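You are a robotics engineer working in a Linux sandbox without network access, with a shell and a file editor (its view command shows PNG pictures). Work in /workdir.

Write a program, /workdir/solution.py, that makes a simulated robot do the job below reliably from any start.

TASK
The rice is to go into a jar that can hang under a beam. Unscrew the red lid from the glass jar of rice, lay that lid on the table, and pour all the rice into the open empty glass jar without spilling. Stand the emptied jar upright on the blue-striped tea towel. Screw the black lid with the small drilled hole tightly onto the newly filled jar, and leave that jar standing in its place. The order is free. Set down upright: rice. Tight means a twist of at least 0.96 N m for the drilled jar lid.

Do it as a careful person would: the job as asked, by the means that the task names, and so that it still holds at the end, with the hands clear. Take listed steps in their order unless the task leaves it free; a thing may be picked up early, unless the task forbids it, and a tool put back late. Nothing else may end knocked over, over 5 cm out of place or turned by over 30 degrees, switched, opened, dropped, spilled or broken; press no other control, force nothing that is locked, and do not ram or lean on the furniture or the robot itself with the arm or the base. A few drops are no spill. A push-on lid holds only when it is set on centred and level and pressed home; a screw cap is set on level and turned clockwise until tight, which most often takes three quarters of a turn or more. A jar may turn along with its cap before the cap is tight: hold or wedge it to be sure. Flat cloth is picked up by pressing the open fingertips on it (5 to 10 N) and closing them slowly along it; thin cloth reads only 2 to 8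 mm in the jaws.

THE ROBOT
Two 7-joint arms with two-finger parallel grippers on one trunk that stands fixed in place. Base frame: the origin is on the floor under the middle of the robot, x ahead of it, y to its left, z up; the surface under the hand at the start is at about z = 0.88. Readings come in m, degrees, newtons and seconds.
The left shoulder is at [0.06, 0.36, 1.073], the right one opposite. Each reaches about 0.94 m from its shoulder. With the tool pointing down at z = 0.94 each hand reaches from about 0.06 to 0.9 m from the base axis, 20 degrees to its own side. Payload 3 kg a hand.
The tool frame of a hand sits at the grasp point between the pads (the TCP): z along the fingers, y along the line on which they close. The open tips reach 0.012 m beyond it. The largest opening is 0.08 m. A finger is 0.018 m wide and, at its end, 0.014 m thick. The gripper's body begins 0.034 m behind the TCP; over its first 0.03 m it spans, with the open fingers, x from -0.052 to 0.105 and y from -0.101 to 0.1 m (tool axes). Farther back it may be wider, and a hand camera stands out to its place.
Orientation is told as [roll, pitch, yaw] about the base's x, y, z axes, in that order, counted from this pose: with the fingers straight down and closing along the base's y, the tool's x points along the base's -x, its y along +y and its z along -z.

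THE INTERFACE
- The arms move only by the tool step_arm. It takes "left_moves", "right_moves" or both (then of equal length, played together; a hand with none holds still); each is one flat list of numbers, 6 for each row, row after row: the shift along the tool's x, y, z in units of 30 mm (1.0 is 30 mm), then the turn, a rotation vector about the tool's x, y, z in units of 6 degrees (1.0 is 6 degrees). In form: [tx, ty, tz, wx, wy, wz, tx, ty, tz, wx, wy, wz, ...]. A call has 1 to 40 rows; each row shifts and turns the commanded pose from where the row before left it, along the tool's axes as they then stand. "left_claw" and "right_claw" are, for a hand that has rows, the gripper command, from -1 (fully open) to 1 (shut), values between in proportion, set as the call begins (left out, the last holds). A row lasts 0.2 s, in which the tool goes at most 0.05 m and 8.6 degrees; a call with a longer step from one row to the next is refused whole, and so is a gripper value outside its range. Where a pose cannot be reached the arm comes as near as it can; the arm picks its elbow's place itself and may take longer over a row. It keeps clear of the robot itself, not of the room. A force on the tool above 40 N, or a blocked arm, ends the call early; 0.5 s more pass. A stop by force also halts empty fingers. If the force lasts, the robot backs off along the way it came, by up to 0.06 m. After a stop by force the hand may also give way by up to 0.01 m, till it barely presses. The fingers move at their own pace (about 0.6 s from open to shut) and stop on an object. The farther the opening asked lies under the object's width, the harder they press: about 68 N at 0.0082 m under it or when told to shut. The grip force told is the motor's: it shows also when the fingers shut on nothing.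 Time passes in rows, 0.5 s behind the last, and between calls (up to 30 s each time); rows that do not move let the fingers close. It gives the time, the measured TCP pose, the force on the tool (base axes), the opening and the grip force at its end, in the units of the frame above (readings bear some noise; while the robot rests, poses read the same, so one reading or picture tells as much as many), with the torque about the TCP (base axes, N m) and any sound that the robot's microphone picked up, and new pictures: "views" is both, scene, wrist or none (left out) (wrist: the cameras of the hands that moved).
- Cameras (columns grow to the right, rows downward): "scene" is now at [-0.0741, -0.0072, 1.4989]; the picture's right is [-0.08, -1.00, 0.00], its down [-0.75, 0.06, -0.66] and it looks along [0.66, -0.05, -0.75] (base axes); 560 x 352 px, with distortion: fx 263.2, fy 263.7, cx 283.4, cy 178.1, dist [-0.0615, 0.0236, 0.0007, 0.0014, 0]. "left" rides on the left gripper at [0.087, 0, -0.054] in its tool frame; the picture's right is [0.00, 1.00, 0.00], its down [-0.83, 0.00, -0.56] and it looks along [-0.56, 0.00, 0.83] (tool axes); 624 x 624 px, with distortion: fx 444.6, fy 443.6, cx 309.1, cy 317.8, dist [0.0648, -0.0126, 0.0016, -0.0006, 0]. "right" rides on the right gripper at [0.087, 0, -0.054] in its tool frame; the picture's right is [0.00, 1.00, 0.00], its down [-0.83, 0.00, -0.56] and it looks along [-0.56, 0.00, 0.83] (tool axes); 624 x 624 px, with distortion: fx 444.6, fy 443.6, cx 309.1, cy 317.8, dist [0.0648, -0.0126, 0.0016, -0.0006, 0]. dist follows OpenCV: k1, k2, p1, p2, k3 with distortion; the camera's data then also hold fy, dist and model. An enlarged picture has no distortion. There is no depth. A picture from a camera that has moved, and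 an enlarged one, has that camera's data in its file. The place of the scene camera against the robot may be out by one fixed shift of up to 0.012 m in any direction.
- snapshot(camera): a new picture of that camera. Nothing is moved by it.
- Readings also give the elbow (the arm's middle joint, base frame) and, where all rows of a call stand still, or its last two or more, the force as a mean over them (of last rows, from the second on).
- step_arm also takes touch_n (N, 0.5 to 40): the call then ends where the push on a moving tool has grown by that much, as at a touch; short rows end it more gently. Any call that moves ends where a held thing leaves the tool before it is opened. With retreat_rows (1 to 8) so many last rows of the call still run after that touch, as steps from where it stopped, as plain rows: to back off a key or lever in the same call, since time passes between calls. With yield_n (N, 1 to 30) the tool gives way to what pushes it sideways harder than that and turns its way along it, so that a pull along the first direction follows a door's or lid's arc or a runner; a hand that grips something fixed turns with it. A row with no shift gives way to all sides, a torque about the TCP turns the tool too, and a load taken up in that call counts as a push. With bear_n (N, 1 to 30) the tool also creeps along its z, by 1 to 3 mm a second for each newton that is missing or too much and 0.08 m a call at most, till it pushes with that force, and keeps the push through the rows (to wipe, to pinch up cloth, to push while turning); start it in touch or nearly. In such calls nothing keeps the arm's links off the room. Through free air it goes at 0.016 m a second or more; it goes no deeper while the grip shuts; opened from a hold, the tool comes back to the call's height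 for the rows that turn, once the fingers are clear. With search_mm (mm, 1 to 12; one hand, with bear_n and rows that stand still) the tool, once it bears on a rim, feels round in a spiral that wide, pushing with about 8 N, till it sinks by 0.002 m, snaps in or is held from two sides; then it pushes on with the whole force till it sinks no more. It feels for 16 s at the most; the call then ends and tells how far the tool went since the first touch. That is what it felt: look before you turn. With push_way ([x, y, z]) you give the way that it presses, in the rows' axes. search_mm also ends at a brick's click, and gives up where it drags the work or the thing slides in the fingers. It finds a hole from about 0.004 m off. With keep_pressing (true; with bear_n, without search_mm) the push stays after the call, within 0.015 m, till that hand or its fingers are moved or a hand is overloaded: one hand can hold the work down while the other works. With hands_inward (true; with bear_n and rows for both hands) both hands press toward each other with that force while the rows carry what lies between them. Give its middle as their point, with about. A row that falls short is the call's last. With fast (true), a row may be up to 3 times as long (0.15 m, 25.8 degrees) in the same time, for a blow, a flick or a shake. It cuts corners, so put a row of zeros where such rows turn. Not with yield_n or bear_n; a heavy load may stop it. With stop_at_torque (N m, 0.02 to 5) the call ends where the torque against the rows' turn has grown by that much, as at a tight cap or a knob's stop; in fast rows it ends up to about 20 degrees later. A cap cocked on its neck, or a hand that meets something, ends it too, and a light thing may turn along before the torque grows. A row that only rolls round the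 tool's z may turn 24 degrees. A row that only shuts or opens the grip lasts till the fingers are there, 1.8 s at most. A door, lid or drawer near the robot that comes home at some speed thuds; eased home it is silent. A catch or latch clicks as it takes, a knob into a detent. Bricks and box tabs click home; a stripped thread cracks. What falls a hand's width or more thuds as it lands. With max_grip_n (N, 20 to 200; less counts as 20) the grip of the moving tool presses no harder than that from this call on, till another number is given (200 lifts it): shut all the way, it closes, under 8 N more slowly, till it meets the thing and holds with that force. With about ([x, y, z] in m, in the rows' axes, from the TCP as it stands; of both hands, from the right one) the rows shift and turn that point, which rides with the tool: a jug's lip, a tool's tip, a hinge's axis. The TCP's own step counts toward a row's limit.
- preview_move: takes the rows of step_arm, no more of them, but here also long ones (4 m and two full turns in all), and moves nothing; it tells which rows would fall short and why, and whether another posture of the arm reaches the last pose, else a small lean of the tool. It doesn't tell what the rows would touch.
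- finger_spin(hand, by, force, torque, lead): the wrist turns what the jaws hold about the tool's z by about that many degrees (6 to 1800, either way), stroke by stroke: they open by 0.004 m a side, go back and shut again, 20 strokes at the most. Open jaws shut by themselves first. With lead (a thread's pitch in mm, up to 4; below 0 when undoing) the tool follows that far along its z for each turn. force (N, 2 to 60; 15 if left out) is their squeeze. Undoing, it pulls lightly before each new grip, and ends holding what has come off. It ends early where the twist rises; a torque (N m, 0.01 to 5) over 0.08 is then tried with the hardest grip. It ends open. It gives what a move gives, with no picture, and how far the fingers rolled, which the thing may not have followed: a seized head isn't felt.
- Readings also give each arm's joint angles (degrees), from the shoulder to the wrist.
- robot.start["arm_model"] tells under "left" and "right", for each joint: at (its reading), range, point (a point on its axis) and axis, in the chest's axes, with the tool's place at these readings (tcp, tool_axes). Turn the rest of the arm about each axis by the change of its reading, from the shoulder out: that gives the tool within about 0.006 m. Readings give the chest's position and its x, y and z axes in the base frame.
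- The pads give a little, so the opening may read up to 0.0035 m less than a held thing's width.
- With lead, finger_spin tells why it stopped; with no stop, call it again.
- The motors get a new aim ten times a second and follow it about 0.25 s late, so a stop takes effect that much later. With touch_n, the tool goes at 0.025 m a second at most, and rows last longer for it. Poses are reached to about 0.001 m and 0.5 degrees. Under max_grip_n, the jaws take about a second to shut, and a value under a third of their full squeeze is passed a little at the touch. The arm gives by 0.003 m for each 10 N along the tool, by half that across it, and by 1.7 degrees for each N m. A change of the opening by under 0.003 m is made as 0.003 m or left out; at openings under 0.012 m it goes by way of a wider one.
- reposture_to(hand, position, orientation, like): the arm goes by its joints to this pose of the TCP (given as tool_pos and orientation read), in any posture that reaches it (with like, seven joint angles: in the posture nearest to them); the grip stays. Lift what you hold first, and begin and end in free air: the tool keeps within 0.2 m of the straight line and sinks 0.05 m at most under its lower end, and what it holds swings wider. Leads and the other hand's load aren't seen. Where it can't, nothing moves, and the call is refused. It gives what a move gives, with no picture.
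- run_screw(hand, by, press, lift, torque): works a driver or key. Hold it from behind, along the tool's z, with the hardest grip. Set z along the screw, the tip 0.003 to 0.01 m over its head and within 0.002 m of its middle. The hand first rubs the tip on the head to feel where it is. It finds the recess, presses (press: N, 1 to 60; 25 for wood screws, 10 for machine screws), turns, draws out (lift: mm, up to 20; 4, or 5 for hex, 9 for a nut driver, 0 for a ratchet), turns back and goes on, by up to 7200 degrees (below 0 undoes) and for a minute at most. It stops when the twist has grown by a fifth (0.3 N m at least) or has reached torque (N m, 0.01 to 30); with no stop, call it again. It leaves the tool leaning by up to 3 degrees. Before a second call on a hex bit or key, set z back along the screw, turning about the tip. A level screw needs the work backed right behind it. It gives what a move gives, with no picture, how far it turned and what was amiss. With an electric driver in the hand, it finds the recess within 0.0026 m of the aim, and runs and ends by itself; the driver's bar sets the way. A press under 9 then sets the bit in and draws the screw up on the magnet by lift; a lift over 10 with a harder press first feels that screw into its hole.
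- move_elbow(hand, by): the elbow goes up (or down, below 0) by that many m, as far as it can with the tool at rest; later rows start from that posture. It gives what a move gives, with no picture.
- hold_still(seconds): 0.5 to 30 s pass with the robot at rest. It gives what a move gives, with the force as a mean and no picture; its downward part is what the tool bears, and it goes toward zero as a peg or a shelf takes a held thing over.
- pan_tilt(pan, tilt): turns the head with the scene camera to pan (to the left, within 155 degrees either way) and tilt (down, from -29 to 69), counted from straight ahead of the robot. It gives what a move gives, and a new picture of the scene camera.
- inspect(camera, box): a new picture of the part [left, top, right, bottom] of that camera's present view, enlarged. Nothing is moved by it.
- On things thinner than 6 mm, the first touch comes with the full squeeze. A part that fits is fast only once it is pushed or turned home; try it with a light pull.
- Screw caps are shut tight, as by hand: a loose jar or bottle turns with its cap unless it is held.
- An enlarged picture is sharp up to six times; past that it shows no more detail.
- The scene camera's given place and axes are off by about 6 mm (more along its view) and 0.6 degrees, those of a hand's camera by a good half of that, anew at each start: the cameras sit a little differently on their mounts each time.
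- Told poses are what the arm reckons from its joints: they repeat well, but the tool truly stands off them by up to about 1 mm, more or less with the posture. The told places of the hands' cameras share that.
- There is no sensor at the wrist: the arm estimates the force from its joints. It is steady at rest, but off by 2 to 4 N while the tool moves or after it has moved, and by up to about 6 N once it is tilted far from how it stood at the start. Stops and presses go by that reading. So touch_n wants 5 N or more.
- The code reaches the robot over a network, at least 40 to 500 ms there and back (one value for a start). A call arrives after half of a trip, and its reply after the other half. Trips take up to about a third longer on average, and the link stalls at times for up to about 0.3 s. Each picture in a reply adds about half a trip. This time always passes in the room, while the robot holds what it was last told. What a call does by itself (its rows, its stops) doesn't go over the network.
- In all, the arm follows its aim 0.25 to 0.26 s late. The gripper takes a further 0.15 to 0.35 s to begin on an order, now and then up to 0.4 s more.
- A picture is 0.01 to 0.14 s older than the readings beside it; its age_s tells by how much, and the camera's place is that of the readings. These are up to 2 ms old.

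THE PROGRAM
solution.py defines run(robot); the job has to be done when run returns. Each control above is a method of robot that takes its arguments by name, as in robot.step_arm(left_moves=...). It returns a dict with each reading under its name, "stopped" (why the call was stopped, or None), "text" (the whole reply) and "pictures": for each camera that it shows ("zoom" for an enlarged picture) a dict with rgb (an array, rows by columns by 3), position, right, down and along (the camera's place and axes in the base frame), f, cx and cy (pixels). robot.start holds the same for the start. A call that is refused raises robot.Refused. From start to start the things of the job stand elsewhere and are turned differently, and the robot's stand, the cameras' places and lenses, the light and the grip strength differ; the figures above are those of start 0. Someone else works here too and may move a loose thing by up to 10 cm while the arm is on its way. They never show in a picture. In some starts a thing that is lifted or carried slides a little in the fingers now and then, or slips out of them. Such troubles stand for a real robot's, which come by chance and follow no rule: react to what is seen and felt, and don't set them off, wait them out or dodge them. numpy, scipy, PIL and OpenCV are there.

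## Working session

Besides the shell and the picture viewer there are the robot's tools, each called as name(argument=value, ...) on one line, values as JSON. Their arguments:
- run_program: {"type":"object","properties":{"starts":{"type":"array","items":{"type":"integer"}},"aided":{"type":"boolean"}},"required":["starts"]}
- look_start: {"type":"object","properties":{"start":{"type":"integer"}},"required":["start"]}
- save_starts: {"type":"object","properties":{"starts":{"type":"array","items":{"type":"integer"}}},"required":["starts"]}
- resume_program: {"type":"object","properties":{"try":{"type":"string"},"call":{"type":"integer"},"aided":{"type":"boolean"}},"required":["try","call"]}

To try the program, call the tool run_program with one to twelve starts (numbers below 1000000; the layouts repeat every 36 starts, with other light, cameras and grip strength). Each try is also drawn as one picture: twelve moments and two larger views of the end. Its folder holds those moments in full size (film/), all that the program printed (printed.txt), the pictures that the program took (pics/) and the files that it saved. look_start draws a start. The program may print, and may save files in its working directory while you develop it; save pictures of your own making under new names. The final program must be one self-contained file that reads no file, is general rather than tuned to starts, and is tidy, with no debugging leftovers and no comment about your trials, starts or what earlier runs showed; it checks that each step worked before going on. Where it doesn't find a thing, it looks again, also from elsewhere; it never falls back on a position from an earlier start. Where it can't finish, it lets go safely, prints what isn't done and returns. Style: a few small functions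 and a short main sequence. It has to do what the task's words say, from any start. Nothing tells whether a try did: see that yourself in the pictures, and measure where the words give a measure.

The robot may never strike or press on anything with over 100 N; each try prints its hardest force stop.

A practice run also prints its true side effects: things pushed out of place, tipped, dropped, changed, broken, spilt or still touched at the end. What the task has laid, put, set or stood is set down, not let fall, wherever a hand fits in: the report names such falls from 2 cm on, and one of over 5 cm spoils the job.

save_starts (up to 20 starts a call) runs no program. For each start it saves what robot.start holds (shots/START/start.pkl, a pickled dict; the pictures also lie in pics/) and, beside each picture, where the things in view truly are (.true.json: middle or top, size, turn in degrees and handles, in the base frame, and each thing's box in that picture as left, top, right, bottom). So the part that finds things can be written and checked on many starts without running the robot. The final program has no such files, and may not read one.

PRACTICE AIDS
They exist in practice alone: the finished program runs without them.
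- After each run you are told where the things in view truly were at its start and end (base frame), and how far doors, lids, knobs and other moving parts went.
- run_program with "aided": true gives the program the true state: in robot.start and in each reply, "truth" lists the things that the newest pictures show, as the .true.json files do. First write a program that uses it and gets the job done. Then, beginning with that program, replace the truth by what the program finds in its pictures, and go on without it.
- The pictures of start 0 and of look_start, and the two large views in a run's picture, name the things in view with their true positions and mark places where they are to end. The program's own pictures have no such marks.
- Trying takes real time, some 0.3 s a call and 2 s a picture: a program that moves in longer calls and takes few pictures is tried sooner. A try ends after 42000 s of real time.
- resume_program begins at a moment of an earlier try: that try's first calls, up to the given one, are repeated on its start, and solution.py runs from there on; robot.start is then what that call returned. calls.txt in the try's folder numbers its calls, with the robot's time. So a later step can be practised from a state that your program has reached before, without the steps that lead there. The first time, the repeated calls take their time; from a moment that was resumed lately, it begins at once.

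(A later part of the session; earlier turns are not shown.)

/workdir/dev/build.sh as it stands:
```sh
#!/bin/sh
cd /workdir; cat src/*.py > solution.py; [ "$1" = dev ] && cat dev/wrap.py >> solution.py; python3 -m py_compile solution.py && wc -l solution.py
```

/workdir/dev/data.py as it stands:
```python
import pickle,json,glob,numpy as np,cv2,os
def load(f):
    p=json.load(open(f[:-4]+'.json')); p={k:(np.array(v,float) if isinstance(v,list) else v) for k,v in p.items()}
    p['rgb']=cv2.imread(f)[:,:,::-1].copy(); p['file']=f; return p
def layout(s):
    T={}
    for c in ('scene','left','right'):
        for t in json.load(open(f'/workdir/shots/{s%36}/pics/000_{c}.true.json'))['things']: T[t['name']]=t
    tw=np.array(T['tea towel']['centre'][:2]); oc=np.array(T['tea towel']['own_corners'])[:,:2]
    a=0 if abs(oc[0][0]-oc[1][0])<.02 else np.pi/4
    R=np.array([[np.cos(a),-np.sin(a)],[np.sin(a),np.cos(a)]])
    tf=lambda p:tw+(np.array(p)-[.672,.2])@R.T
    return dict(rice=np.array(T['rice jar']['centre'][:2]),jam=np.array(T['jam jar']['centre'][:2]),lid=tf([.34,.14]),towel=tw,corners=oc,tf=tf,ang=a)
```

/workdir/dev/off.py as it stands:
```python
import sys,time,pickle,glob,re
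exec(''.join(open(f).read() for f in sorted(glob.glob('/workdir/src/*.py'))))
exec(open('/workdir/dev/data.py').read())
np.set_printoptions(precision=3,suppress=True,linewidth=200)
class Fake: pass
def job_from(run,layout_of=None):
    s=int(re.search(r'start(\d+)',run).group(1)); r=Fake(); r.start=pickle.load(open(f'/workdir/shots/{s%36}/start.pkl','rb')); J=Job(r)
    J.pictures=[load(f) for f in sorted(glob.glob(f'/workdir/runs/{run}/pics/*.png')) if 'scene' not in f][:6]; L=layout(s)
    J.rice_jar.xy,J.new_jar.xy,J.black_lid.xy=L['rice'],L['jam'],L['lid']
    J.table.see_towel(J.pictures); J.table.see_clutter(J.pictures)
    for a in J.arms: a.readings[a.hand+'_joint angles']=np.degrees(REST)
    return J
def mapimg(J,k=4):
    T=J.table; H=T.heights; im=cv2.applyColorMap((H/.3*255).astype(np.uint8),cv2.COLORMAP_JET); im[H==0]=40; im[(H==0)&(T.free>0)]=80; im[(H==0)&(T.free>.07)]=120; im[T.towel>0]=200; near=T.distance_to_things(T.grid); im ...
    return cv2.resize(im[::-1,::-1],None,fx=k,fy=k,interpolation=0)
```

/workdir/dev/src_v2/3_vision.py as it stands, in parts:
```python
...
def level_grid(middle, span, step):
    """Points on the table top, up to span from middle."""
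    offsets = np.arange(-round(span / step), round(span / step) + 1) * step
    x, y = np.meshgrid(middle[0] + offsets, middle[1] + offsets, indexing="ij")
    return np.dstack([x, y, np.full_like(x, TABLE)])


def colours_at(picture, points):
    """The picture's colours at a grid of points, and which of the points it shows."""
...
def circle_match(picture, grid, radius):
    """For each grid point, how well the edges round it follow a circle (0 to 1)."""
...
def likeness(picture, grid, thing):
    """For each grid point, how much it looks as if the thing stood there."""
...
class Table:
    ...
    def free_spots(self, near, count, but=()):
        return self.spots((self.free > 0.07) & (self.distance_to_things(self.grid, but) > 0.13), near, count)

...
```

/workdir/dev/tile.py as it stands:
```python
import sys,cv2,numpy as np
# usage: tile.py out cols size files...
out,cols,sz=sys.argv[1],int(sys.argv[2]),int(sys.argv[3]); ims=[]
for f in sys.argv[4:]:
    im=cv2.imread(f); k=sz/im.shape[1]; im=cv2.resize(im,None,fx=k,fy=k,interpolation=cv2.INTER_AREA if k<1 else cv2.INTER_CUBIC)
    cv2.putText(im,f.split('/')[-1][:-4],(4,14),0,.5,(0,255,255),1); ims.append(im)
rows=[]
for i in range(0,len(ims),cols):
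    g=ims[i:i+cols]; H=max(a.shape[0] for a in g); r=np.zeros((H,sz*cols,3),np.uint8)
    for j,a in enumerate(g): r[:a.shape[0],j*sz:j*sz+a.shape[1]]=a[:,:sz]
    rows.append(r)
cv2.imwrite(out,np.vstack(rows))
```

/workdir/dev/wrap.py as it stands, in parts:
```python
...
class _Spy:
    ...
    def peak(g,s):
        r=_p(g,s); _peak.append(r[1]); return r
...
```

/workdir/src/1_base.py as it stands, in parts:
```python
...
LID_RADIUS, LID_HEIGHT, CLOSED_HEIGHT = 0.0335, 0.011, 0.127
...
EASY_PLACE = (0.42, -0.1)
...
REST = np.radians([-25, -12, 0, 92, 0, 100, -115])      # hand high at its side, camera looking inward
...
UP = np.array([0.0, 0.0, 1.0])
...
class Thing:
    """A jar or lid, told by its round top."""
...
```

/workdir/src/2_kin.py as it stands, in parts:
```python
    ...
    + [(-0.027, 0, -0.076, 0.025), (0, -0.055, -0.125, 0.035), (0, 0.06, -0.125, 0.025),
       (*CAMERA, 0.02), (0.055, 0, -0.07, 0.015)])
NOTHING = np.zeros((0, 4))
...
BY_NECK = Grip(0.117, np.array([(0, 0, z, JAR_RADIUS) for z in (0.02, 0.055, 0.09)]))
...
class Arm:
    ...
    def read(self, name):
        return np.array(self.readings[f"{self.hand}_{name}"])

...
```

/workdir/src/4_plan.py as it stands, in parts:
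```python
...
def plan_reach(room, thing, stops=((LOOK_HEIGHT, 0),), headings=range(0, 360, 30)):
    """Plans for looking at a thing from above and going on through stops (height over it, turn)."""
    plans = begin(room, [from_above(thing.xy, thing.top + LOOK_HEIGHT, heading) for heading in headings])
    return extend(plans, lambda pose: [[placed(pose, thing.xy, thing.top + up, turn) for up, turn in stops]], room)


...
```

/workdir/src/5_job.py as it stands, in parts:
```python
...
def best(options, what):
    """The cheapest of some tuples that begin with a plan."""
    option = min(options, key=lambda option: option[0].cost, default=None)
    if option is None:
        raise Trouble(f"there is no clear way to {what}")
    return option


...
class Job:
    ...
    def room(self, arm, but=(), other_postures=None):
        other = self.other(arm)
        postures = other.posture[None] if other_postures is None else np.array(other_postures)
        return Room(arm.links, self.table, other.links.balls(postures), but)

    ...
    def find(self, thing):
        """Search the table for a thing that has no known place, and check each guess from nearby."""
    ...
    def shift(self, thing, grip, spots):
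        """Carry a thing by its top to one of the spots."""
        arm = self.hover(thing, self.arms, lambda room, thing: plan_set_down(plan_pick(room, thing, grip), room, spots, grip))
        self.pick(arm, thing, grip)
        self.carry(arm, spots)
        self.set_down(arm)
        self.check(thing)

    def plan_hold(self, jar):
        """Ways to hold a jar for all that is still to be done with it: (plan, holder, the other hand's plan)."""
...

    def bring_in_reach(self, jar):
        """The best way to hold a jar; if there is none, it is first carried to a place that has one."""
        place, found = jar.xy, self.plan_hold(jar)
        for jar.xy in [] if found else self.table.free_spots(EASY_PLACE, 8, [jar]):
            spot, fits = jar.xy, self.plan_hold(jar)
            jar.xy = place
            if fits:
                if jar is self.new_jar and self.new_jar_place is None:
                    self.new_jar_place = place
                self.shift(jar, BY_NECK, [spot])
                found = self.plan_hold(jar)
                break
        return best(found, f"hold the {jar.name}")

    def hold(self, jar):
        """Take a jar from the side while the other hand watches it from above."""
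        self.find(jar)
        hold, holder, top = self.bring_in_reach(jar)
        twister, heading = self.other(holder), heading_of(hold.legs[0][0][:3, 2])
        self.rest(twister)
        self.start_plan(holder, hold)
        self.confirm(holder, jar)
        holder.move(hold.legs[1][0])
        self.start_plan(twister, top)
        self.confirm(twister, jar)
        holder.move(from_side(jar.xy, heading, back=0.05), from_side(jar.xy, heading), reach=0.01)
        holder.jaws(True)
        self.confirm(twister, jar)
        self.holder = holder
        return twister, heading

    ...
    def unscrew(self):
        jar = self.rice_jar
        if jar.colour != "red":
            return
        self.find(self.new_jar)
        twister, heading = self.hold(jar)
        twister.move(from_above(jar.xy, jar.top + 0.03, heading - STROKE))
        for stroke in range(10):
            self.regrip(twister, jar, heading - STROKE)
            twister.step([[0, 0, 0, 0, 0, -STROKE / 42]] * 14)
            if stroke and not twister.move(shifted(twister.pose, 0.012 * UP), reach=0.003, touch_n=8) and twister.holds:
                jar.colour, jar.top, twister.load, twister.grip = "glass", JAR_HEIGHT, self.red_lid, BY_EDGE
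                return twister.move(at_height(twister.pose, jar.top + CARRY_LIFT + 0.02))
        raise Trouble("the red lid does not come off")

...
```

View /workdir/dev/v.png

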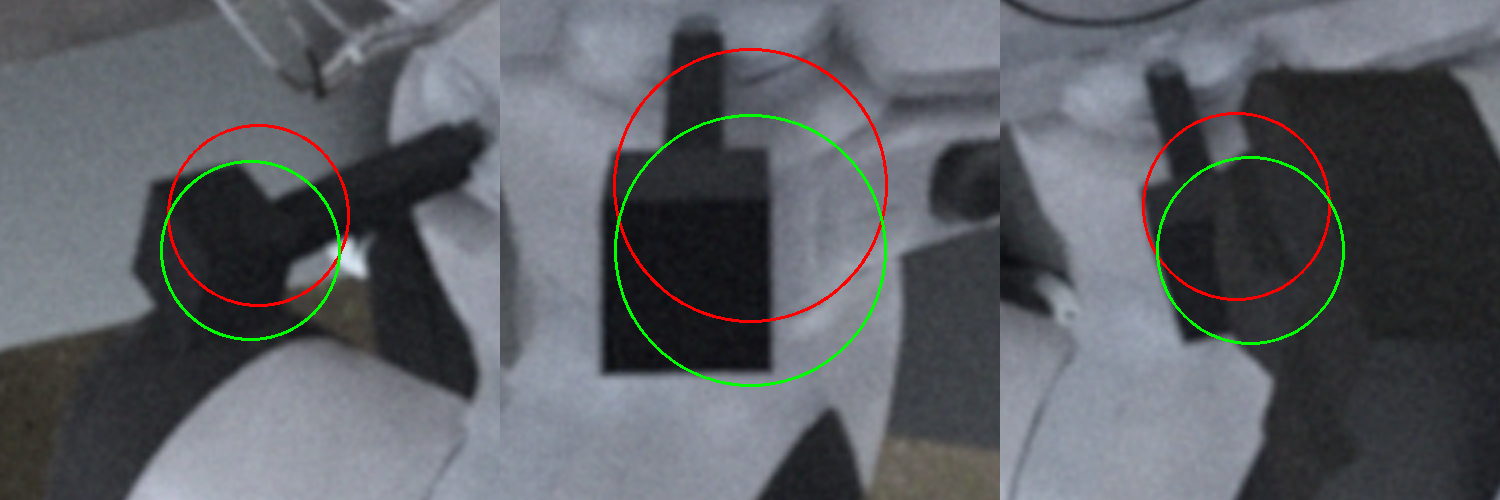

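```bash
cd /workdir && sed -i 's/(\*CAMERA, 0.02), (0.055, 0, -0.07, 0.015)/(0.094, 0, -0.064, 0.021), (0.055, 0, -0.068, 0.015)/' src/2_kin.py; export OMP_NUM_THREADS=1 OPENBLAS_NUM_THREADS=1; (timeout 560 python3 dev/plan_all.py $(seq 0 17) > dev/pa1.txt 2>&1 & timeout 560 python3 dev/plan_all.py $(seq 18 35) > dev/pa2.txt 2>&1; wait); cat dev/pa1.txt dev/pa2.txt
```

```text
 0  | l az -105 48.9 (12) view 0/9 0.1 top z 0.04 0.04  | l az  180 12.6 (19) 9s
 1  MOVE0 [ 0.47 -0.04] ['r14'] | l az -105 44.1 (12) view 0/8 0.0 top z 0.04 0.04  | l az    0 11.7 (16) 14s
 2  MOVE0 [ 0.41 -0.12] ['l10', 'r10'] | l az  -14 57.1 (12) view 0/3 0.0 top z 0.04 0.15  | l az   29 11.6 (24) 12s
 3  | l az  -14 52.5 (12) view 0/8 0.2 top z 0.04 0.15  | l az    0 11.2 (12) 7s
 4  | l az  -30 53.8 (12) view 0/5 0.0 top z 0.04 0.04  | r az  119 12.7 (24) 13s
 5  | l az  -30 57.9 (12) view 0/3 0.0 top z 0.04 0.15  | l az   14 11.3 (17) 9s
 6  | l az  -30 58.6 (12) view 0/1 0.0 top z 0.15 0.15  | l az   14 11.7 (24) 11s
 7  | l az  -90 48.4 (12) view 0/11 0.0 top z 0.15 0.04  | l az   14 11.1 (24) 14s
 8  | l az -105 55.9 (12) view 0/14 0.0 top z 0.15 0.04  | l az   14 12.2 (20) 8s
 9  | l az -105 47.5 (12) view 0/11 0.0 top z 0.15 0.04  | l az   29 11.9 (24) 12s
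10  | l az  -14 52.0 (12) view 0/8 0.0 top z 0.04 0.04  | l az    0 11.1 (21) 9s
11  | l az  -45 67.9 (6) view 0/2 0.0 top z 0.15 0.15  | l az   29 12.0 (24) 7s
12  MOVE0 [ 0.42 -0.1 ] ['r11'] | l az  -90 55.3 (12) view 0/11 0.0 top z 0.04 0.04  | r az  119 14.0 (16) 12s
13  MOVE0 [ 0.49 -0.08] ['r10'] | l az    0 49.0 (24) view 0/10 0.0 top z 0.04 0.04  | r az   90 11.0 (24) 21s
14  | l az -120 49.3 (12) view 0/9 0.0 top z 0.15 0.04  | r az  105 11.5 (24) 11s
15  MOVE1 [ 0.41 -0.17] ['l8', 'r14'] | l az  -14 59.9 (3) view 0/1 0.0 top z 0.15 0.15  | l az   14 11.6 (24) 10s
16  | l az  -45 55.0 (11) view 0/5 0.0 top z 0.04 0.04  | l az  -14 11.3 (12) 8s
17  | l az  -45 63.7 (7) view 0/3 0.0 top z 0.15 0.15  | l az   29 12.0 (24) 8s
18  | r az    0 57.8 (12) view 0/1 [] top z 0.04 0.04  MOVE0 [ 0.56 -0.08] ['r8'] | r az  105 11.0 (24) 18s
19  | r az   14 56.5 (10) view 0/3 0.0 top z 0.04 0.15  | l az    0 11.1 (24) 8s
20  | l az  -30 57.2 (12) view 0/2 0.0 top z 0.04 0.15  | l az   14 11.3 (21) 7s
21  MOVE0 [ 0.42 -0.03] ['l16'] | l az  -14 48.8 (12) view 0/6 0.0 top z 0.04 0.04  | l az  -14 11.4 (13) 11s
22  | l az -120 50.8 (16) view 0/12 0.0 top z 0.15 0.04  | r az  119 12.2 (13) 8s
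23  | l az  -30 63.0 (10) view 0/4 0.0 top z 0.15 0.15  | l az   29 11.9 (24) 8s
24  | l az -120 45.4 (16) view 0/8 0.1 top z 0.04 0.04  | r az  119 11.9 (20) 15s
25  | l az -105 50.5 (12) view 0/11 0.0 top z 0.15 0.04  | l az  -75 12.5 (20) 10s
26  MOVE0 [ 0.41 -0.1 ] ['l9', 'r15'] | r az  -14 59.8 (1) view 0/1 0.0 top z 0.15 0.15  | l az   29 11.9 (24) 13s
27  MOVE0 [0.42 0.02] ['l14', 'r16'] | l az  -14 51.1 (12) view 0/3 0.0 top z 0.04 0.04  | l az    0 11.4 (19) 13s
28  | l az   14 53.2 (12) view 0/5 0.0 top z 0.04 0.15  | r az  119 11.0 (24) 10s
29  MOVE0 [ 0.42 -0.1 ] ['l8', 'r8'] | r az   90 58.2 (1) view 0/1 0.1 top z 0.15 0.04  | l az   29 11.7 (24) 12s
30  MOVE0 [ 0.4  -0.16] ['r13'] | l az    0 58.0 (3) view 0/1 0.0 top z 0.04 0.15  | l az   14 11.9 (18) 10s
31  | l az   14 49.2 (24) view 0/2 0.0 top z 0.04 0.04  | l az  -14 11.2 (13) 10s
32  | l az -105 44.2 (12) view 0/10 0.1 top z 0.04 0.04  | r az  119 12.0 (21) 15s
33  | l az  -45 54.6 (12) view 0/6 0.0 top z 0.15 0.04  | l az    0 11.2 (12) 8s
34  | l az  -90 50.4 (24) view 0/11 0.0 top z 0.04 0.04  | r az  119 13.4 (22) 10s
35  MOVE0 [ 0.42 -0.1 ] ['l10', 'r9'] | l az  -14 55.8 (5) view 0/1 0.0 top z 0.04 0.15  | l az -120 12.0 (24) 13s
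```

```bash
cd /workdir && cat dev/t14.py | head -30; python3 - <<'E'
exec(open('/workdir/dev/off.py').read())
for s in range(36): L=layout(s); print(s,L['rice'],L['jam'],L['lid'],L['towel'])
E
python3 dev/t14.py n 18
```

```text
import sys; A=sys.argv; sys.argv=A[:1]
__name__='x'; exec(open('/workdir/dev/plan_all.py').read())
def diag(J,jar):
    out=''
    for holder,twister in (J.arms,J.arms[::-1]):
        room=J.room(holder,[jar],[REST]); H=plan_grasp(room,jar.xy); hd=lambda P:sorted({int(round(heading_of(p.legs[0][0][:3,2]))) for p in P})
        T=[h for h in H if plan_reach(J.room(twister,[jar],h.postures[1:2]),jar,TWISTING,[heading_of(h.legs[0][0][:3,2])])]
        if jar is J.rice_jar: P=plan_pour(T,room,J.new_jar.xy); S=plan_set_down(P,room,J.table.towel_spots(),BY_SIDE)
        else: P=S=[h for h in T if J.plan_fetch(twister,h)]
        out+=f'\n    {holder.hand} grasp {hd(H)} top {hd(T)} next {len(P)} {len(S)}'
    return out
B0=ARM_BASES.copy(); M0=ARM_MARGINS.copy()
for s in map(int,A[2:]):
    J=job_synth(s); jar=J.rice_jar if A[1]=='r' else J.new_jar; print(s,J.rice_jar.xy,J.new_jar.xy,J.black_lid.xy)
    if A[1]!='r': J.rice_jar.xy=layout(s)['towel']
    for name,b,m in (('now',.155,1),('nomargin',.155,0),('base.1',.1,0)):
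        ARM_BASES[:,3]=b; ARM_MARGINS[:]=M0*m; print('  ',name,diag(J,jar))
0 [ 0.339 -0.392] [ 0.226 -0.087] [0.34 0.09] [0.672 0.15 ]
1 [ 0.361 -0.346] [ 0.344 -0.096] [0.34 0.14] [0.672 0.2  ]
2 [0.25  0.007] [0.432 0.014] [0.34 0.14] [0.672 0.2  ]
3 [ 0.701 -0.281] [ 0.662 -0.106] [0.425 0.127] [0.617 0.404]
4 [ 0.443 -0.045] [ 0.277 -0.176] [0.34 0.14] [0.672 0.2  ]
5 [ 0.374 -0.255] [ 0.419 -0.015] [0.34  0.189] [0.672 0.249]
6 [ 0.291 -0.147] [0.34  0.006] [0.34 0.19] [0.672 0.25 ]
7 [ 0.406 -0.298] [ 0.573 -0.011] [0.49  0.189] [0.822 0.249]
8 [ 0.232 -0.047] [0.506 0.05 ] [0.34 0.19] [0.672 0.25 ]
9 [ 0.396 -0.384] [0.505 0.024] [0.44  0.139] [0.772 0.199]
10 [ 0.41  -0.223] [ 0.464 -0.092] [0.39  0.189] [0.722 0.249]
11 [ 0.425 -0.336] [0.416 0.036] [0.39 0.14] [0.722 0.2  ]
12 [ 0.383 -0.374] [ 0.263 -0.2  ] [0.34 0.14] [0.672 0.2  ]
13 [ 0.74  -0.359] [ 0.664 -0.059] [0.496 0.056] [0.688 0.333]
14 [ 0.339 -0.274] [0.365 0.074] [0.39  0.189] [0.722 0.249]
15 [ 0.279 -0.243] [0.346 0.009] [0.34  0.189] [0.672 0.249]
16 [ 0.215 -0.168] [ 0.425 -0.189] [0.34  0.139] [0.672 0.199]
17 [ 0.403 -0.368] [0.34  0.026] [0.34 0.14] [0.672 0.2  ]
18 [ 0.682 -0.052] [ 0.754 -0.274] [0.566 0.056] [0.758 0.333]
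19 [0.291 0.006] [ 0.468 -0.077] [0.39 0.14] [0.722 0.2  ]
20 [ 0.466 -0.343] [ 0.494 -0.016] [0.39 0.14] [0.722 0.2  ]
21 [ 0.245 -0.262] [ 0.43  -0.161] [0.34  0.139] [0.672 0.199]
22 [ 0.29  -0.276] [ 0.249 -0.009] [0.34 0.09] [0.672 0.15 ]
23 [ 0.376 -0.255] [0.355 0.027] [0.34  0.139] [0.672 0.199]
24 [ 0.369 -0.204] [0.333 0.15 ] [0.44 0.24] [0.772 0.3  ]
25 [ 0.298 -0.297] [0.518 0.094] [0.34  0.239] [0.672 0.299]
26 [ 0.252 -0.206] [0.382 0.126] [0.34 0.24] [0.672 0.3  ]
27 [ 0.356 -0.315] [ 0.361 -0.1  ] [0.34  0.239] [0.672 0.299]
28 [ 0.608 -0.266] [ 0.45  -0.067] [0.354 0.127] [0.546 0.404]
29 [ 0.461 -0.192] [0.375 0.03 ] [0.39  0.139] [0.722 0.199]
30 [ 0.34  -0.375] [ 0.456 -0.042] [0.34  0.089] [0.672 0.149]
31 [ 0.481 -0.011] [ 0.462 -0.213] [0.39 0.09] [0.722 0.15 ]
32 [ 0.51  -0.016] [ 0.252 -0.061] [0.34 0.14] [0.672 0.2  ]
33 [ 0.277 -0.182] [ 0.4   -0.117] [0.34 0.14] [0.672 0.2  ]
34 [ 0.374 -0.206] [0.232 0.049] [0.34  0.089] [0.672 0.149]
35 [0.232 0.044] [0.44  0.068] [0.34  0.139] [0.672 0.199]
18 [ 0.682 -0.052] [ 0.754 -0.274] [0.566 0.056]
   now 
    left grasp [] top [] next 0 0
    right grasp [-75, -45, -30, -15, 30, 45, 60, 75, 90] top [] next 0 0
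   nomargin 
    left grasp [] top [] next 0 0
    right grasp [-75, -45, -30, -15, 30, 45, 60, 75, 90] top [] next 0 0
   base.1 
    left grasp [] top [] next 0 0
    right grasp [-75, -45, -30, -15, 30, 45, 60, 75, 90] top [] next 0 0
```

```bash
cd /workdir && python3 - <<'E'
J='src/5_job.py'; s=open(J).read()
def cut(a,b,new):
    global s
    i=s.index(a); j=s.index(b,i); s=s[:i]+new+s[j:]
cut("    def bring_in_reach","    def hold(",'''    def ease(self, jar, xy):
        """How many good ways there would be to hold a jar at xy."""
        place, jar.xy = jar.xy, xy
        found = self.plan_hold(jar)
        jar.xy = place
        return sum(np.exp(-plan.cost / 10) for plan, _, _ in found)

    def bring_in_reach(self, jar):
        """The best way to hold a jar; if there is none, it is first carried to a better place."""
        found = self.plan_hold(jar)
        if not found:
            if jar is self.new_jar and self.new_jar_place is None:
                self.new_jar_place = jar.xy
            spots = self.table.free_spots(EASY_PLACE, 8, [jar])
            self.shift(jar, BY_NECK, sorted(spots, key=lambda spot: -self.ease(jar, spot))[:1])
        return best(found or self.plan_hold(jar), f"hold the {jar.name}")

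''')
s=s.replace("""        self.find(self.new_jar)
        twister, heading = self.hold(jar)
""","""        self.find(self.new_jar)
        if not all(plan_reach(self.room(arm, other_postures=[REST]), self.new_jar) for arm in self.arms):
            self.bring_in_reach(self.new_jar)
        twister, heading = self.hold(jar)
""")
open(J,'w').write(s)
E
dev/build.sh dev
```

```text
1104 solution.py
```

run_program(starts=[41,42,54,62,48], aided=true)

```text
start 41: the program ran to its end; ended at 427 s after 233 calls; force stops 0; side effects: none; picture: runs/030_start41/film.png
truly, at the start (base frame, m): rice jar middle [0.374, -0.255, 0.942], turned -29.0 degrees; jam jar middle [0.419, -0.015, 0.942], turned 105.0 degrees; tea towel middle [0.672, 0.25, 0.881], its own corners [[0.488, 0.379, 0.882], [0.486, 0.136, 0.881], [0.847, 0.127, 0.882], [0.85, 0.37, 0.882]], 100% lying open; jar lid middle [0.374, -0.255, 1.001], turned -29.0 degrees; drill driver chuck middle [0.613, -0.455, 1.098], turned to 0.0 degrees (shut 0.0, open 360.0); timber block middle [0.54, -0.16, 0.902], turned -86.0 degrees; gear slider middle [0.564, -0.54, 1.133], slid to 0.0 (shut 0.0, open 0.01); wood screw middle [0.514, -0.349, 0.887], turned 16.0 degrees; drill driver direction switch middle [0.568, -0.526, 1.062], slid to 0.004 (shut -0.004, open 0.004); drill driver trigger middle [0.58, -0.513, 1.043], slid to -0.0 (shut 0.0, open 0.009); wood screw middle [0.503, -0.35, 0.887], turned -29.0 degrees; wood screw middle [0.547, -0.349, 0.887], turned 166.0 degrees; wood screw middle [0.529, -0.35, 0.887], turned -19.0 degrees; screw tin middle [0.53, -0.35, 0.888], turned -90.0 degrees
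truly, at the end (base frame, m): rice jar middle [0.644, 0.242, 0.943], turned 32.0 degrees; jam jar middle [0.418, -0.015, 0.942], turned 103.0 degrees; tea towel middle [0.672, 0.25, 0.881], its own corners [[0.488, 0.379, 0.882], [0.486, 0.136, 0.881], [0.847, 0.127, 0.882], [0.85, 0.37, 0.882]], 100% lying open; gear slider middle [0.564, -0.54, 1.133], slid to 0.0 (shut 0.0, open 0.01); drill driver direction switch middle [0.568, -0.526, 1.062], slid to 0.004 (shut -0.004, open 0.004); drill driver chuck middle [0.613, -0.455, 1.098], turned to 0.0 degrees (shut 0.0, open 360.0); drill driver middle [0.56, -0.536, 1.017], turned 55.0 degrees; drill driver trigger middle [0.58, -0.513, 1.043], slid to -0.0 (shut 0.0, open 0.009); battery pack middle [0.574, -0.523, 0.906], turned 53.0 degrees
truly, parts that move: drill driver chuck turns from 0 (shut) to 360 (open) degrees: 0 at the start, 0 to 0 on the way, 0 at the end; gear slider slides from 0 (shut) to 10 (open) mm: 0 at the start, 0 to 0 on the way, 0 at the end; drill driver direction switch slides from -4 (shut) to 4 (open) mm: 4 at the start, 4 to 4 on the way, 4 at the end; drill driver trigger slides from 0 (shut) to 9 (open) mm: -0 at the start, -0 to -0 on the way, -0 at the end; drill driver battery release turns from 0 (shut) to 10 (open) degrees: -0 at the start, -0 to -0 on the way, -0 at the end
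Done.

start 42: the program ran to its end; ended at 512 s after 252 calls; force stops 0; side effects: none; picture: runs/030_start42/film.png
truly, at the start (base frame, m): rice jar middle [0.291, -0.147, 0.942], turned -135.0 degrees; jam jar middle [0.34, 0.006, 0.942], turned -114.0 degrees; tea towel middle [0.672, 0.25, 0.881], its own corners [[0.488, 0.379, 0.882], [0.486, 0.136, 0.881], [0.847, 0.127, 0.882], [0.85, 0.37, 0.882]], 100% lying open; drill driver chuck middle [0.613, -0.455, 1.098], turned to 0.0 degrees (shut 0.0, open 360.0); jar lid middle [0.291, -0.147, 1.001], turned -135.0 degrees; timber block middle [0.54, -0.16, 0.902], turned -86.0 degrees; drill driver trigger middle [0.58, -0.513, 1.043], slid to -0.0 (shut 0.0, open 0.009)
truly, at the end (base frame, m): rice jar middle [0.694, 0.242, 0.943], turned -75.0 degrees; jam jar middle [0.333, 0.003, 0.942], turned -117.0 degrees; tea towel middle [0.672, 0.25, 0.881], its own corners [[0.488, 0.379, 0.882], [0.486, 0.136, 0.881], [0.847, 0.127, 0.882], [0.85, 0.37, 0.882]], 100% lying open; gear slider middle [0.564, -0.54, 1.133], slid to 0.0 (shut 0.0, open 0.01); drill driver chuck middle [0.613, -0.455, 1.098], turned to 0.0 degrees (shut 0.0, open 360.0); drill driver middle [0.56, -0.536, 1.017], turned 55.0 degrees; drill driver trigger middle [0.58, -0.513, 1.043], slid to -0.0 (shut 0.0, open 0.009); battery pack middle [0.574, -0.523, 0.906], turned 53.0 degrees
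truly, parts that move: drill driver chuck turns from 0 (shut) to 360 (open) degrees: 0 at the start, 0 to 0 on the way, 0 at the end; drill driver trigger slides from 0 (shut) to 9 (open) mm: -0 at the start, -0 to -0 on the way, -0 at the end; drill driver battery release turns from 0 (shut) to 10 (open) degrees: -0 at the start, -0 to -0 on the way, -0 at the end; drill driver direction switch slides from -4 (shut) to 4 (open) mm: 4 at the start, 4 to 4 on the way, 4 at the end; gear slider slides from 0 (shut) to 10 (open) mm: 0 at the start, 0 to 0 on the way, 0 at the end
While setting the black lid on: the right arm did not get through: stopped in row 7 (right hand): the held thing left the tool; the commanded pose is now the measured one.
Done.

start 54: the program ran to its end; ended at 425 s after 257 calls; force stops 0; side effects: none; picture: runs/030_start54/film.png
truly, at the start (base frame, m): rice jar middle [0.682, -0.052, 0.942], turned -68.0 degrees; jam jar middle [0.754, -0.274, 0.942], turned -151.0 degrees; tea towel middle [0.758, 0.333, 0.881], its own corners [[0.537, 0.295, 0.882], [0.707, 0.122, 0.881], [0.969, 0.371, 0.882], [0.799, 0.544, 0.882]], 100% lying open; jar lid middle [0.682, -0.052, 1.001], turned -68.0 degrees
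truly, at the end (base frame, m): rice jar middle [0.682, -0.052, 0.942], turned -68.0 degrees; jam jar middle [0.754, -0.274, 0.942], turned -151.0 degrees; tea towel middle [0.758, 0.333, 0.881], its own corners [[0.537, 0.295, 0.882], [0.707, 0.122, 0.881], [0.969, 0.371, 0.882], [0.799, 0.544, 0.882]], 100% lying open
While finding the things: the black lid is not where it was.
While finding the things: the black lid is not where it was.
While finding the things: the black lid is not where it was.
While finding the things: the black lid is not where it was.
Not done: finding the things; unscrewing the red lid; laying the red lid on the table; pouring the rice; standing the emptied jar on the towel; setting the black lid on; tightening the black lid; leaving the filled jar in its place

start 62: the program ran to its end; ended at 467 s after 220 calls; force stops 0; side effects: none; picture: runs/030_start62/film.png
truly, at the start (base frame, m): rice jar middle [0.252, -0.206, 0.942], turned -98.0 degrees; jam jar middle [0.382, 0.126, 0.942], turned -112.0 degrees; tea towel middle [0.672, 0.299, 0.881], its own corners [[0.488, 0.429, 0.882], [0.486, 0.186, 0.881], [0.847, 0.177, 0.882], [0.85, 0.42, 0.882]], 100% lying open; jar lid middle [0.252, -0.206, 1.001], turned -98.0 degrees; drilled jar lid middle [0.34, 0.24, 0.885], turned -90.0 degrees
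truly, at the end (base frame, m): rice jar middle [0.583, 0.304, 0.943], turned -38.0 degrees; jam jar middle [0.381, 0.126, 0.942], turned -114.0 degrees; tea towel middle [0.672, 0.299, 0.881], its own corners [[0.488, 0.429, 0.882], [0.486, 0.186, 0.881], [0.847, 0.177, 0.882], [0.85, 0.42, 0.882]], 100% lying open; gear slider middle [0.564, -0.491, 1.133], slid to 0.0 (shut 0.0, open 0.01); drill driver direction switch middle [0.567, -0.476, 1.062], slid to 0.004 (shut -0.004, open 0.004); drill driver middle [0.56, -0.486, 1.017], turned 55.0 degrees; drill driver chuck middle [0.613, -0.405, 1.098], turned to 0.0 degrees (shut 0.0, open 360.0); drill driver trigger middle [0.58, -0.463, 1.043], slid to -0.0 (shut 0.0, open 0.009)
truly, parts that move: gear slider slides from 0 (shut) to 10 (open) mm: 0 at the start, 0 to 0 on the way, 0 at the end; drill driver chuck turns from 0 (shut) to 360 (open) degrees: 0 at the start, 0 to 0 on the way, 0 at the end; drill driver direction switch slides from -4 (shut) to 4 (open) mm: 4 at the start, 4 to 4 on the way, 4 at the end; drill driver trigger slides from 0 (shut) to 9 (open) mm: -0 at the start, -0 to -0 on the way, -0 at the end; drill driver battery release turns from 0 (shut) to 10 (open) degrees: -0 at the start, -0 to -0 on the way, -0 at the end
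Done.

start 48: the program ran to its end; ended at 544 s after 250 calls; force stops 0; side effects: none; picture: runs/030_start48/film.png
truly, at the start (base frame, m): rice jar middle [0.383, -0.374, 0.942], turned -47.0 degrees; jam jar middle [0.263, -0.2, 0.942], turned 54.0 degrees; tea towel middle [0.672, 0.2, 0.881], its own corners [[0.488, 0.329, 0.882], [0.486, 0.086, 0.881], [0.847, 0.077, 0.882], [0.85, 0.32, 0.882]], 100% lying open; jar lid middle [0.383, -0.374, 1.001], turned -47.0 degrees; gear slider middle [0.564, -0.59, 1.133], slid to 0.0 (shut 0.0, open 0.01); drill driver chuck middle [0.613, -0.505, 1.098], turned to 0.0 degrees (shut 0.0, open 360.0); drill driver direction switch middle [0.568, -0.576, 1.062], slid to 0.004 (shut -0.004, open 0.004); drill driver middle [0.56, -0.586, 1.017], turned 55.0 degrees; drill driver trigger middle [0.58, -0.563, 1.043], slid to -0.0 (shut 0.0, open 0.009)
truly, at the end (base frame, m): rice jar middle [0.579, 0.195, 0.943], turned -46.0 degrees; jam jar middle [0.268, -0.204, 0.942], turned 55.0 degrees; tea towel middle [0.672, 0.2, 0.881], its own corners [[0.488, 0.329, 0.882], [0.486, 0.086, 0.881], [0.847, 0.077, 0.882], [0.85, 0.32, 0.882]], 100% lying open; gear slider middle [0.564, -0.59, 1.133], slid to 0.0 (shut 0.0, open 0.01); drill driver chuck middle [0.613, -0.505, 1.098], turned to 0.0 degrees (shut 0.0, open 360.0); drill driver middle [0.56, -0.586, 1.017], turned 55.0 degrees; drill driver trigger middle [0.58, -0.563, 1.043], slid to -0.0 (shut 0.0, open 0.009); battery pack middle [0.574, -0.573, 0.906], turned 53.0 degrees
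truly, parts that move: gear slider slides from 0 (shut) to 10 (open) mm: 0 at the start, 0 to 0 on the way, 0 at the end; drill driver chuck turns from 0 (shut) to 360 (open) degrees: 0 at the start, 0 to 0 on the way, 0 at the end; drill driver direction switch slides from -4 (shut) to 4 (open) mm: 4 at the start, 4 to 4 on the way, 4 at the end; drill driver trigger slides from 0 (shut) to 9 (open) mm: -0 at the start, -0 to -0 on the way, -0 at the end; drill driver battery release turns from 0 (shut) to 10 (open) degrees: -0 at the start, -0 to -0 on the way, -0 at the end
Done.
```

```bash
cd /workdir && cut -c1-200 runs/030_start54/log.txt | head -24; echo; awk '/set_lid_on/{f=1} /tighten/{f=0} f' runs/030_start42/log.txt | cut -c1-220; python3 dev/left.py 030_start41 030_start42 030_start62 030_start48; ls runs/030_start54/pics/*.png | head -20 | tr '\n' ' '
```

```text
0 t=0 look_round
0 t=0 survey 
0 t=0 withdraw
28 t=43 check rice jar
32 t=54   look right rice jar [ 0.6827 -0.0525] shift 1.0 match 0.45 err [ 0.7 -0.5] tool [ 0.8 -0.4]
32 t=54 check black lid
40 t=66   look left black lid [0.5665 0.061 ] shift 2.1 match 0.65 err [0.5 4. ] tool [1.6 3.7]
40 t=66 calibrate left black lid
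48 t=78   look left black lid [0.5695 0.057 ] shift 5.0 match 0.59 err [ 3.5 -0. ] tool [1.7 3. ]
50 t=80   look left black lid [0.568 0.06 ] shift 3.4 match 0.62 err [2. 3.] tool [1.6 3.2]
52 t=85   look left black lid [0.567 0.054] shift 6.1 match 0.58 err [ 1. -3.] tool [1. 3.]
52 t=85   camera_error [1.3016 3.2932]
52 t=85 calibrate right black lid
64 t=105   !! look the black lid is not where it was
64 t=105   !! calibrate the black lid is not where it was
64 t=105   !! look_round the black lid is not where it was
64 t=105 withdraw
69 t=116 look_round
69 t=116 survey 
69 t=116 withdraw
92 t=150 check rice jar
96 t=161   look right rice jar [ 0.6833 -0.0528] shift 1.1 match 0.44 err [ 1.2 -0.8] tool [ 1.3 -0.7]
96 t=161 check black lid
104 t=174   look left black lid [0.5655 0.0567] shift 4.5 match 0.66 err [-0.5 -0.3] tool [ 0.3 -0.5]

144 t=295 set_lid_on
151 t=311 pick right black lid 
152 t=311   look right black lid [0.34 0.19] shift 3.6 match 0.65 err [-0. -0.] tool [-0.  0.]
154 t=316    right {'touch_n': 8} [0.3401, 0.1902, 0.8924] F [0.3, 0.2, 2.5] Tz -0.01 0.02 w 0.0801 g 0.1 
156 t=320    right {} [0.3398, 0.1897, 1.025] F [-1.1, 0.4, 0.4] Tz -0.15 0.08 w 0.0585 g 0.0 ght hand): the held thing left the tool; the commanded pose is now the measured one
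156 t=320   !! set_lid_on the right arm did not get through: stopped in row 7 (right hand): the held thing left the tool; the commanded pose is now the measured one
156 t=320 withdraw
156 t=320 carry right 
157 t=322    moved drilled jar lid [0.339, 0.188, 0.885] tilt 0  in right [ 0  1 47]
157 t=322   !! carry the black lid slipped out of the hand
161 t=332 set_lid_on
161 t=332 survey 
161 t=332 withdraw
185 t=367   look right black lid [0.3387 0.1883] shift 0.5 match 0.65 err [-0.3  0.3] tool [-0.3  0.1]
188 t=374 pick right black lid 
189 t=374   look right black lid [0.3387 0.1883] shift 0.0 match 0.64 err [-0.3  0.3] tool [-0.3  0.1]
191 t=379    right {'touch_n': 8} [0.3388, 0.1887, 0.8924] F [-2.3, 1.0, 2.7] Tz 0.02 0.0 w 0.0798 g 0.0 
193 t=386    moved drilled jar lid [0.341, 0.005, 1.135] tilt 0  in right [0 0 9]
194 t=386   look right second jar [0.34   0.0053] shift 0.7 match 0.68 err [ 0.  -0.7] tool [0.7 0.4]
196 t=392    right {'touch_n': 6} [0.3396, 0.0048, 1.0137] F [-1.8, -0.4, 1.9] Tz -0.17 0.19 w 0.066 g 65.4 ight hand): the force on the tool changed by as much as was asked; the commanded pose now 
197 t=393    right {'touch_n': 6} [0.3395, 0.0049, 1.0137] F [-1.5, -1.1, 0.5] Tz -0.22 0.16 w 0.066 g 65.5 ght hand): the force on the tool changed by as much as was asked; the commanded pose now l
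198 t=395    moved jam jar [0.335, 0.003, 0.942] tilt 0  in right [ 0  5 72]
198 t=395    moved drilled jar lid [0.335, 0.003, 1.004] tilt 0  in right [ 0  5 10]
200 t=397   look right second jar [0.335  0.0043] shift 5.1 match 0.78 err [0.  1.3] tool [-1.1 -0.6]
runs/030_start54/pics/000_left.png runs/030_start54/pics/000_right.png runs/030_start54/pics/000_scene.png runs/030_start54/pics/016_left.png runs/030_start54/pics/023_left.png runs/030_start54/pics/029_right.png runs/030_start54/pics/035_right.png runs/030_start54/pics/040_right.png runs/030_start54/pics/050_left.png runs/030_start54/pics/060_left.png runs/030_start54/pics/062_left.png runs/030_start54/pics/065_left.png runs/030_start54/pics/080_right.png runs/030_start54/pics/092_left.png runs/030_start54/pics/100_left.png runs/030_start54/pics/107_right.png runs/030_start54/pics/114_right.png runs/030_start54/pics/119_right.png runs/030_start54/pics/128_left.png runs/030_start54/pics/137_left.png 
```

View /workdir/dev/v.png

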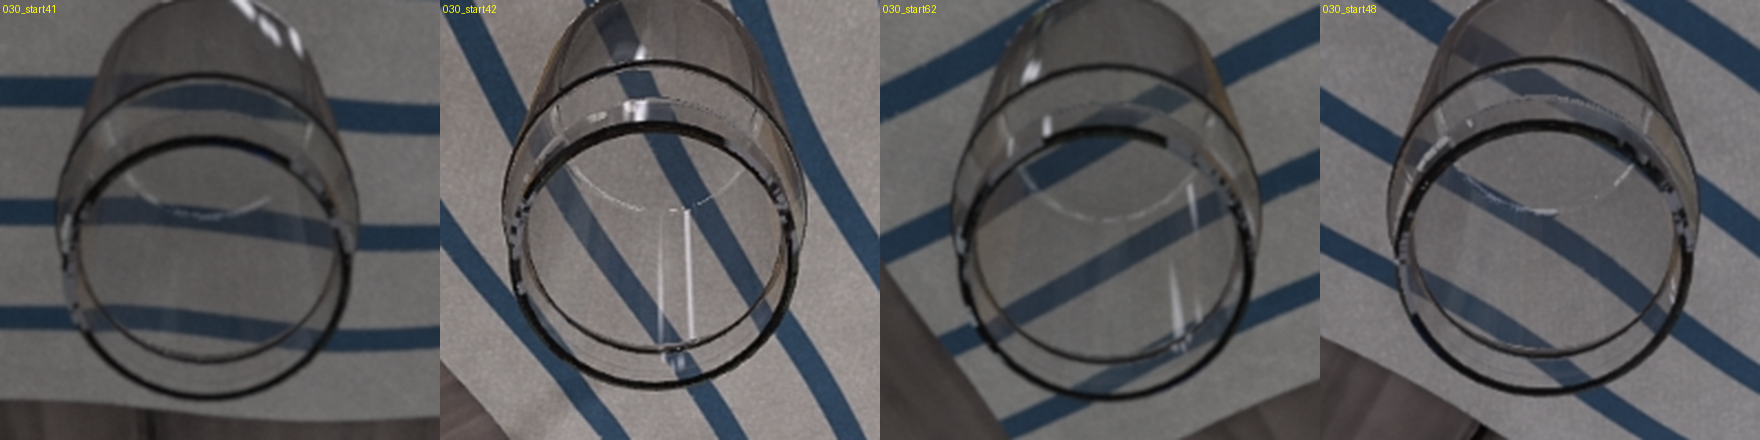

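```bash
cd /workdir && P=runs/030_start54/pics; python3 dev/tile.py dev/v.png 3 560 $P/040_right.png $P/080_right.png $P/060_left.png
```

```text
(no output)
```

View /workdir/dev/v.png

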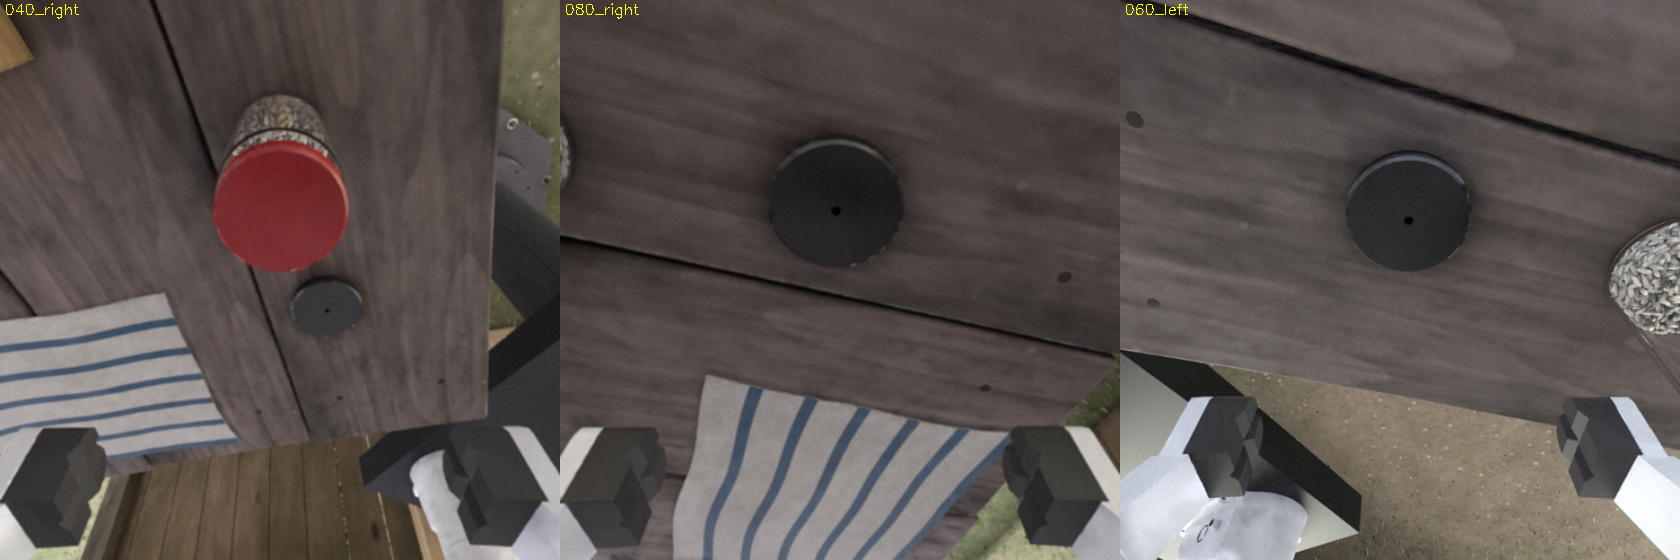

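```bash
cd /workdir && cat dev/data.py | head -30; cat > dev/t16.py <<'E'
exec(open('/workdir/dev/off.py').read())
for f,th in (('080_right',Thing('l','black',LID_HEIGHT,np.array([.566,.057]))),('060_left',Thing('l','black',LID_HEIGHT,np.array([.566,.057]))),('040_right',Thing('l','red',CLOSED_HEIGHT,np.array([.682,-.052])))):
    P=load(f'runs/030_start54/pics/{f}.png'); g=level_grid(th.xy,.06,.0005)
    print(f,P['f'],P['fy'],peak(g,likeness(P,g,th)),colours_at(P,g+th.top*UP)[0][100:140,100:140].mean((0,1)))
    for r in np.arange(.030,.037,.0005): print('  r %.4f'%r,[('%.2f'%circle_match(P,g+(th.top-d)*UP,r).max()) for d in (0,.003,.011)])
E
python3 dev/t16.py
```

```text
import pickle,json,glob,numpy as np,cv2,os
def load(f):
    p=json.load(open(f[:-4]+'.json')); p={k:(np.array(v,float) if isinstance(v,list) else v) for k,v in p.items()}
    p['rgb']=cv2.imread(f)[:,:,::-1].copy(); p['file']=f; return p
def layout(s):
    T={}
    for c in ('scene','left','right'):
        for t in json.load(open(f'/workdir/shots/{s%36}/pics/000_{c}.true.json'))['things']: T[t['name']]=t
    tw=np.array(T['tea towel']['centre'][:2]); oc=np.array(T['tea towel']['own_corners'])[:,:2]
    a=0 if abs(oc[0][0]-oc[1][0])<.02 else np.pi/4
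    R=np.array([[np.cos(a),-np.sin(a)],[np.sin(a),np.cos(a)]])
    tf=lambda p:tw+(np.array(p)-[.672,.2])@R.T
    return dict(rice=np.array(T['rice jar']['centre'][:2]),jam=np.array(T['jam jar']['centre'][:2]),lid=tf([.34,.14]),towel=tw,corners=oc,tf=tf,ang=a)
080_right 444.6 443.6 (array([0.565, 0.055]), np.float32(0.371493)) [31.152 29.829 31.4  ]
  r 0.0300 ['0.29', '0.29', '0.28']
  r 0.0305 ['0.30', '0.29', '0.29']
  r 0.0310 ['0.31', '0.31', '0.29']
  r 0.0315 ['0.30', '0.31', '0.28']
  r 0.0320 ['0.32', '0.31', '0.29']
  r 0.0325 ['0.36', '0.32', '0.31']
  r 0.0330 ['0.43', '0.36', '0.30']
  r 0.0335 ['0.55', '0.43', '0.31']
  r 0.0340 ['0.62', '0.55', '0.32']
  r 0.0345 ['0.63', '0.63', '0.38']
  r 0.0350 ['0.61', '0.63', '0.45']
  r 0.0355 ['0.61', '0.60', '0.57']
  r 0.0360 ['0.53', '0.62', '0.63']
  r 0.0365 ['0.51', '0.54', '0.62']
060_left 444.6 443.6 (array([0.569, 0.057]), np.float32(0.5886551)) [40.147 40.417 42.457]
  r 0.0300 ['0.38', '0.35', '0.33']
  r 0.0305 ['0.41', '0.38', '0.33']
  r 0.0310 ['0.60', '0.41', '0.34']
  r 0.0315 ['0.74', '0.60', '0.36']
  r 0.0320 ['0.70', '0.73', '0.40']
  r 0.0325 ['0.69', '0.70', '0.45']
  r 0.0330 ['0.71', '0.69', '0.67']
  r 0.0335 ['0.67', '0.71', '0.74']
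  r 0.0340 ['0.64', '0.67', '0.66']
  r 0.0345 ['0.57', '0.64', '0.69']
  r 0.0350 ['0.51', '0.58', '0.70']
  r 0.0355 ['0.46', '0.51', '0.65']
  r 0.0360 ['0.40', '0.46', '0.62']
  r 0.0365 ['0.39', '0.40', '0.56']
040_right 444.6 443.6 (array([ 0.683, -0.052]), np.float32(0.4503936)) [118.876  43.494  45.45 ]
  r 0.0300 ['0.39', '0.38', '0.34']
  r 0.0305 ['0.40', '0.39', '0.35']
  r 0.0310 ['0.42', '0.40', '0.37']
  r 0.0315 ['0.43', '0.41', '0.38']
  r 0.0320 ['0.43', '0.43', '0.39']
  r 0.0325 ['0.42', '0.43', '0.40']
  r 0.0330 ['0.55', '0.43', '0.42']
  r 0.0335 ['0.69', '0.54', '0.42']
  r 0.0340 ['0.75', '0.69', '0.42']
  r 0.0345 ['0.75', '0.75', '0.43']
  r 0.0350 ['0.75', '0.75', '0.58']
  r 0.0355 ['0.77', '0.73', '0.70']
  r 0.0360 ['0.73', '0.77', '0.75']
  r 0.0365 ['0.65', '0.73', '0.74']
```

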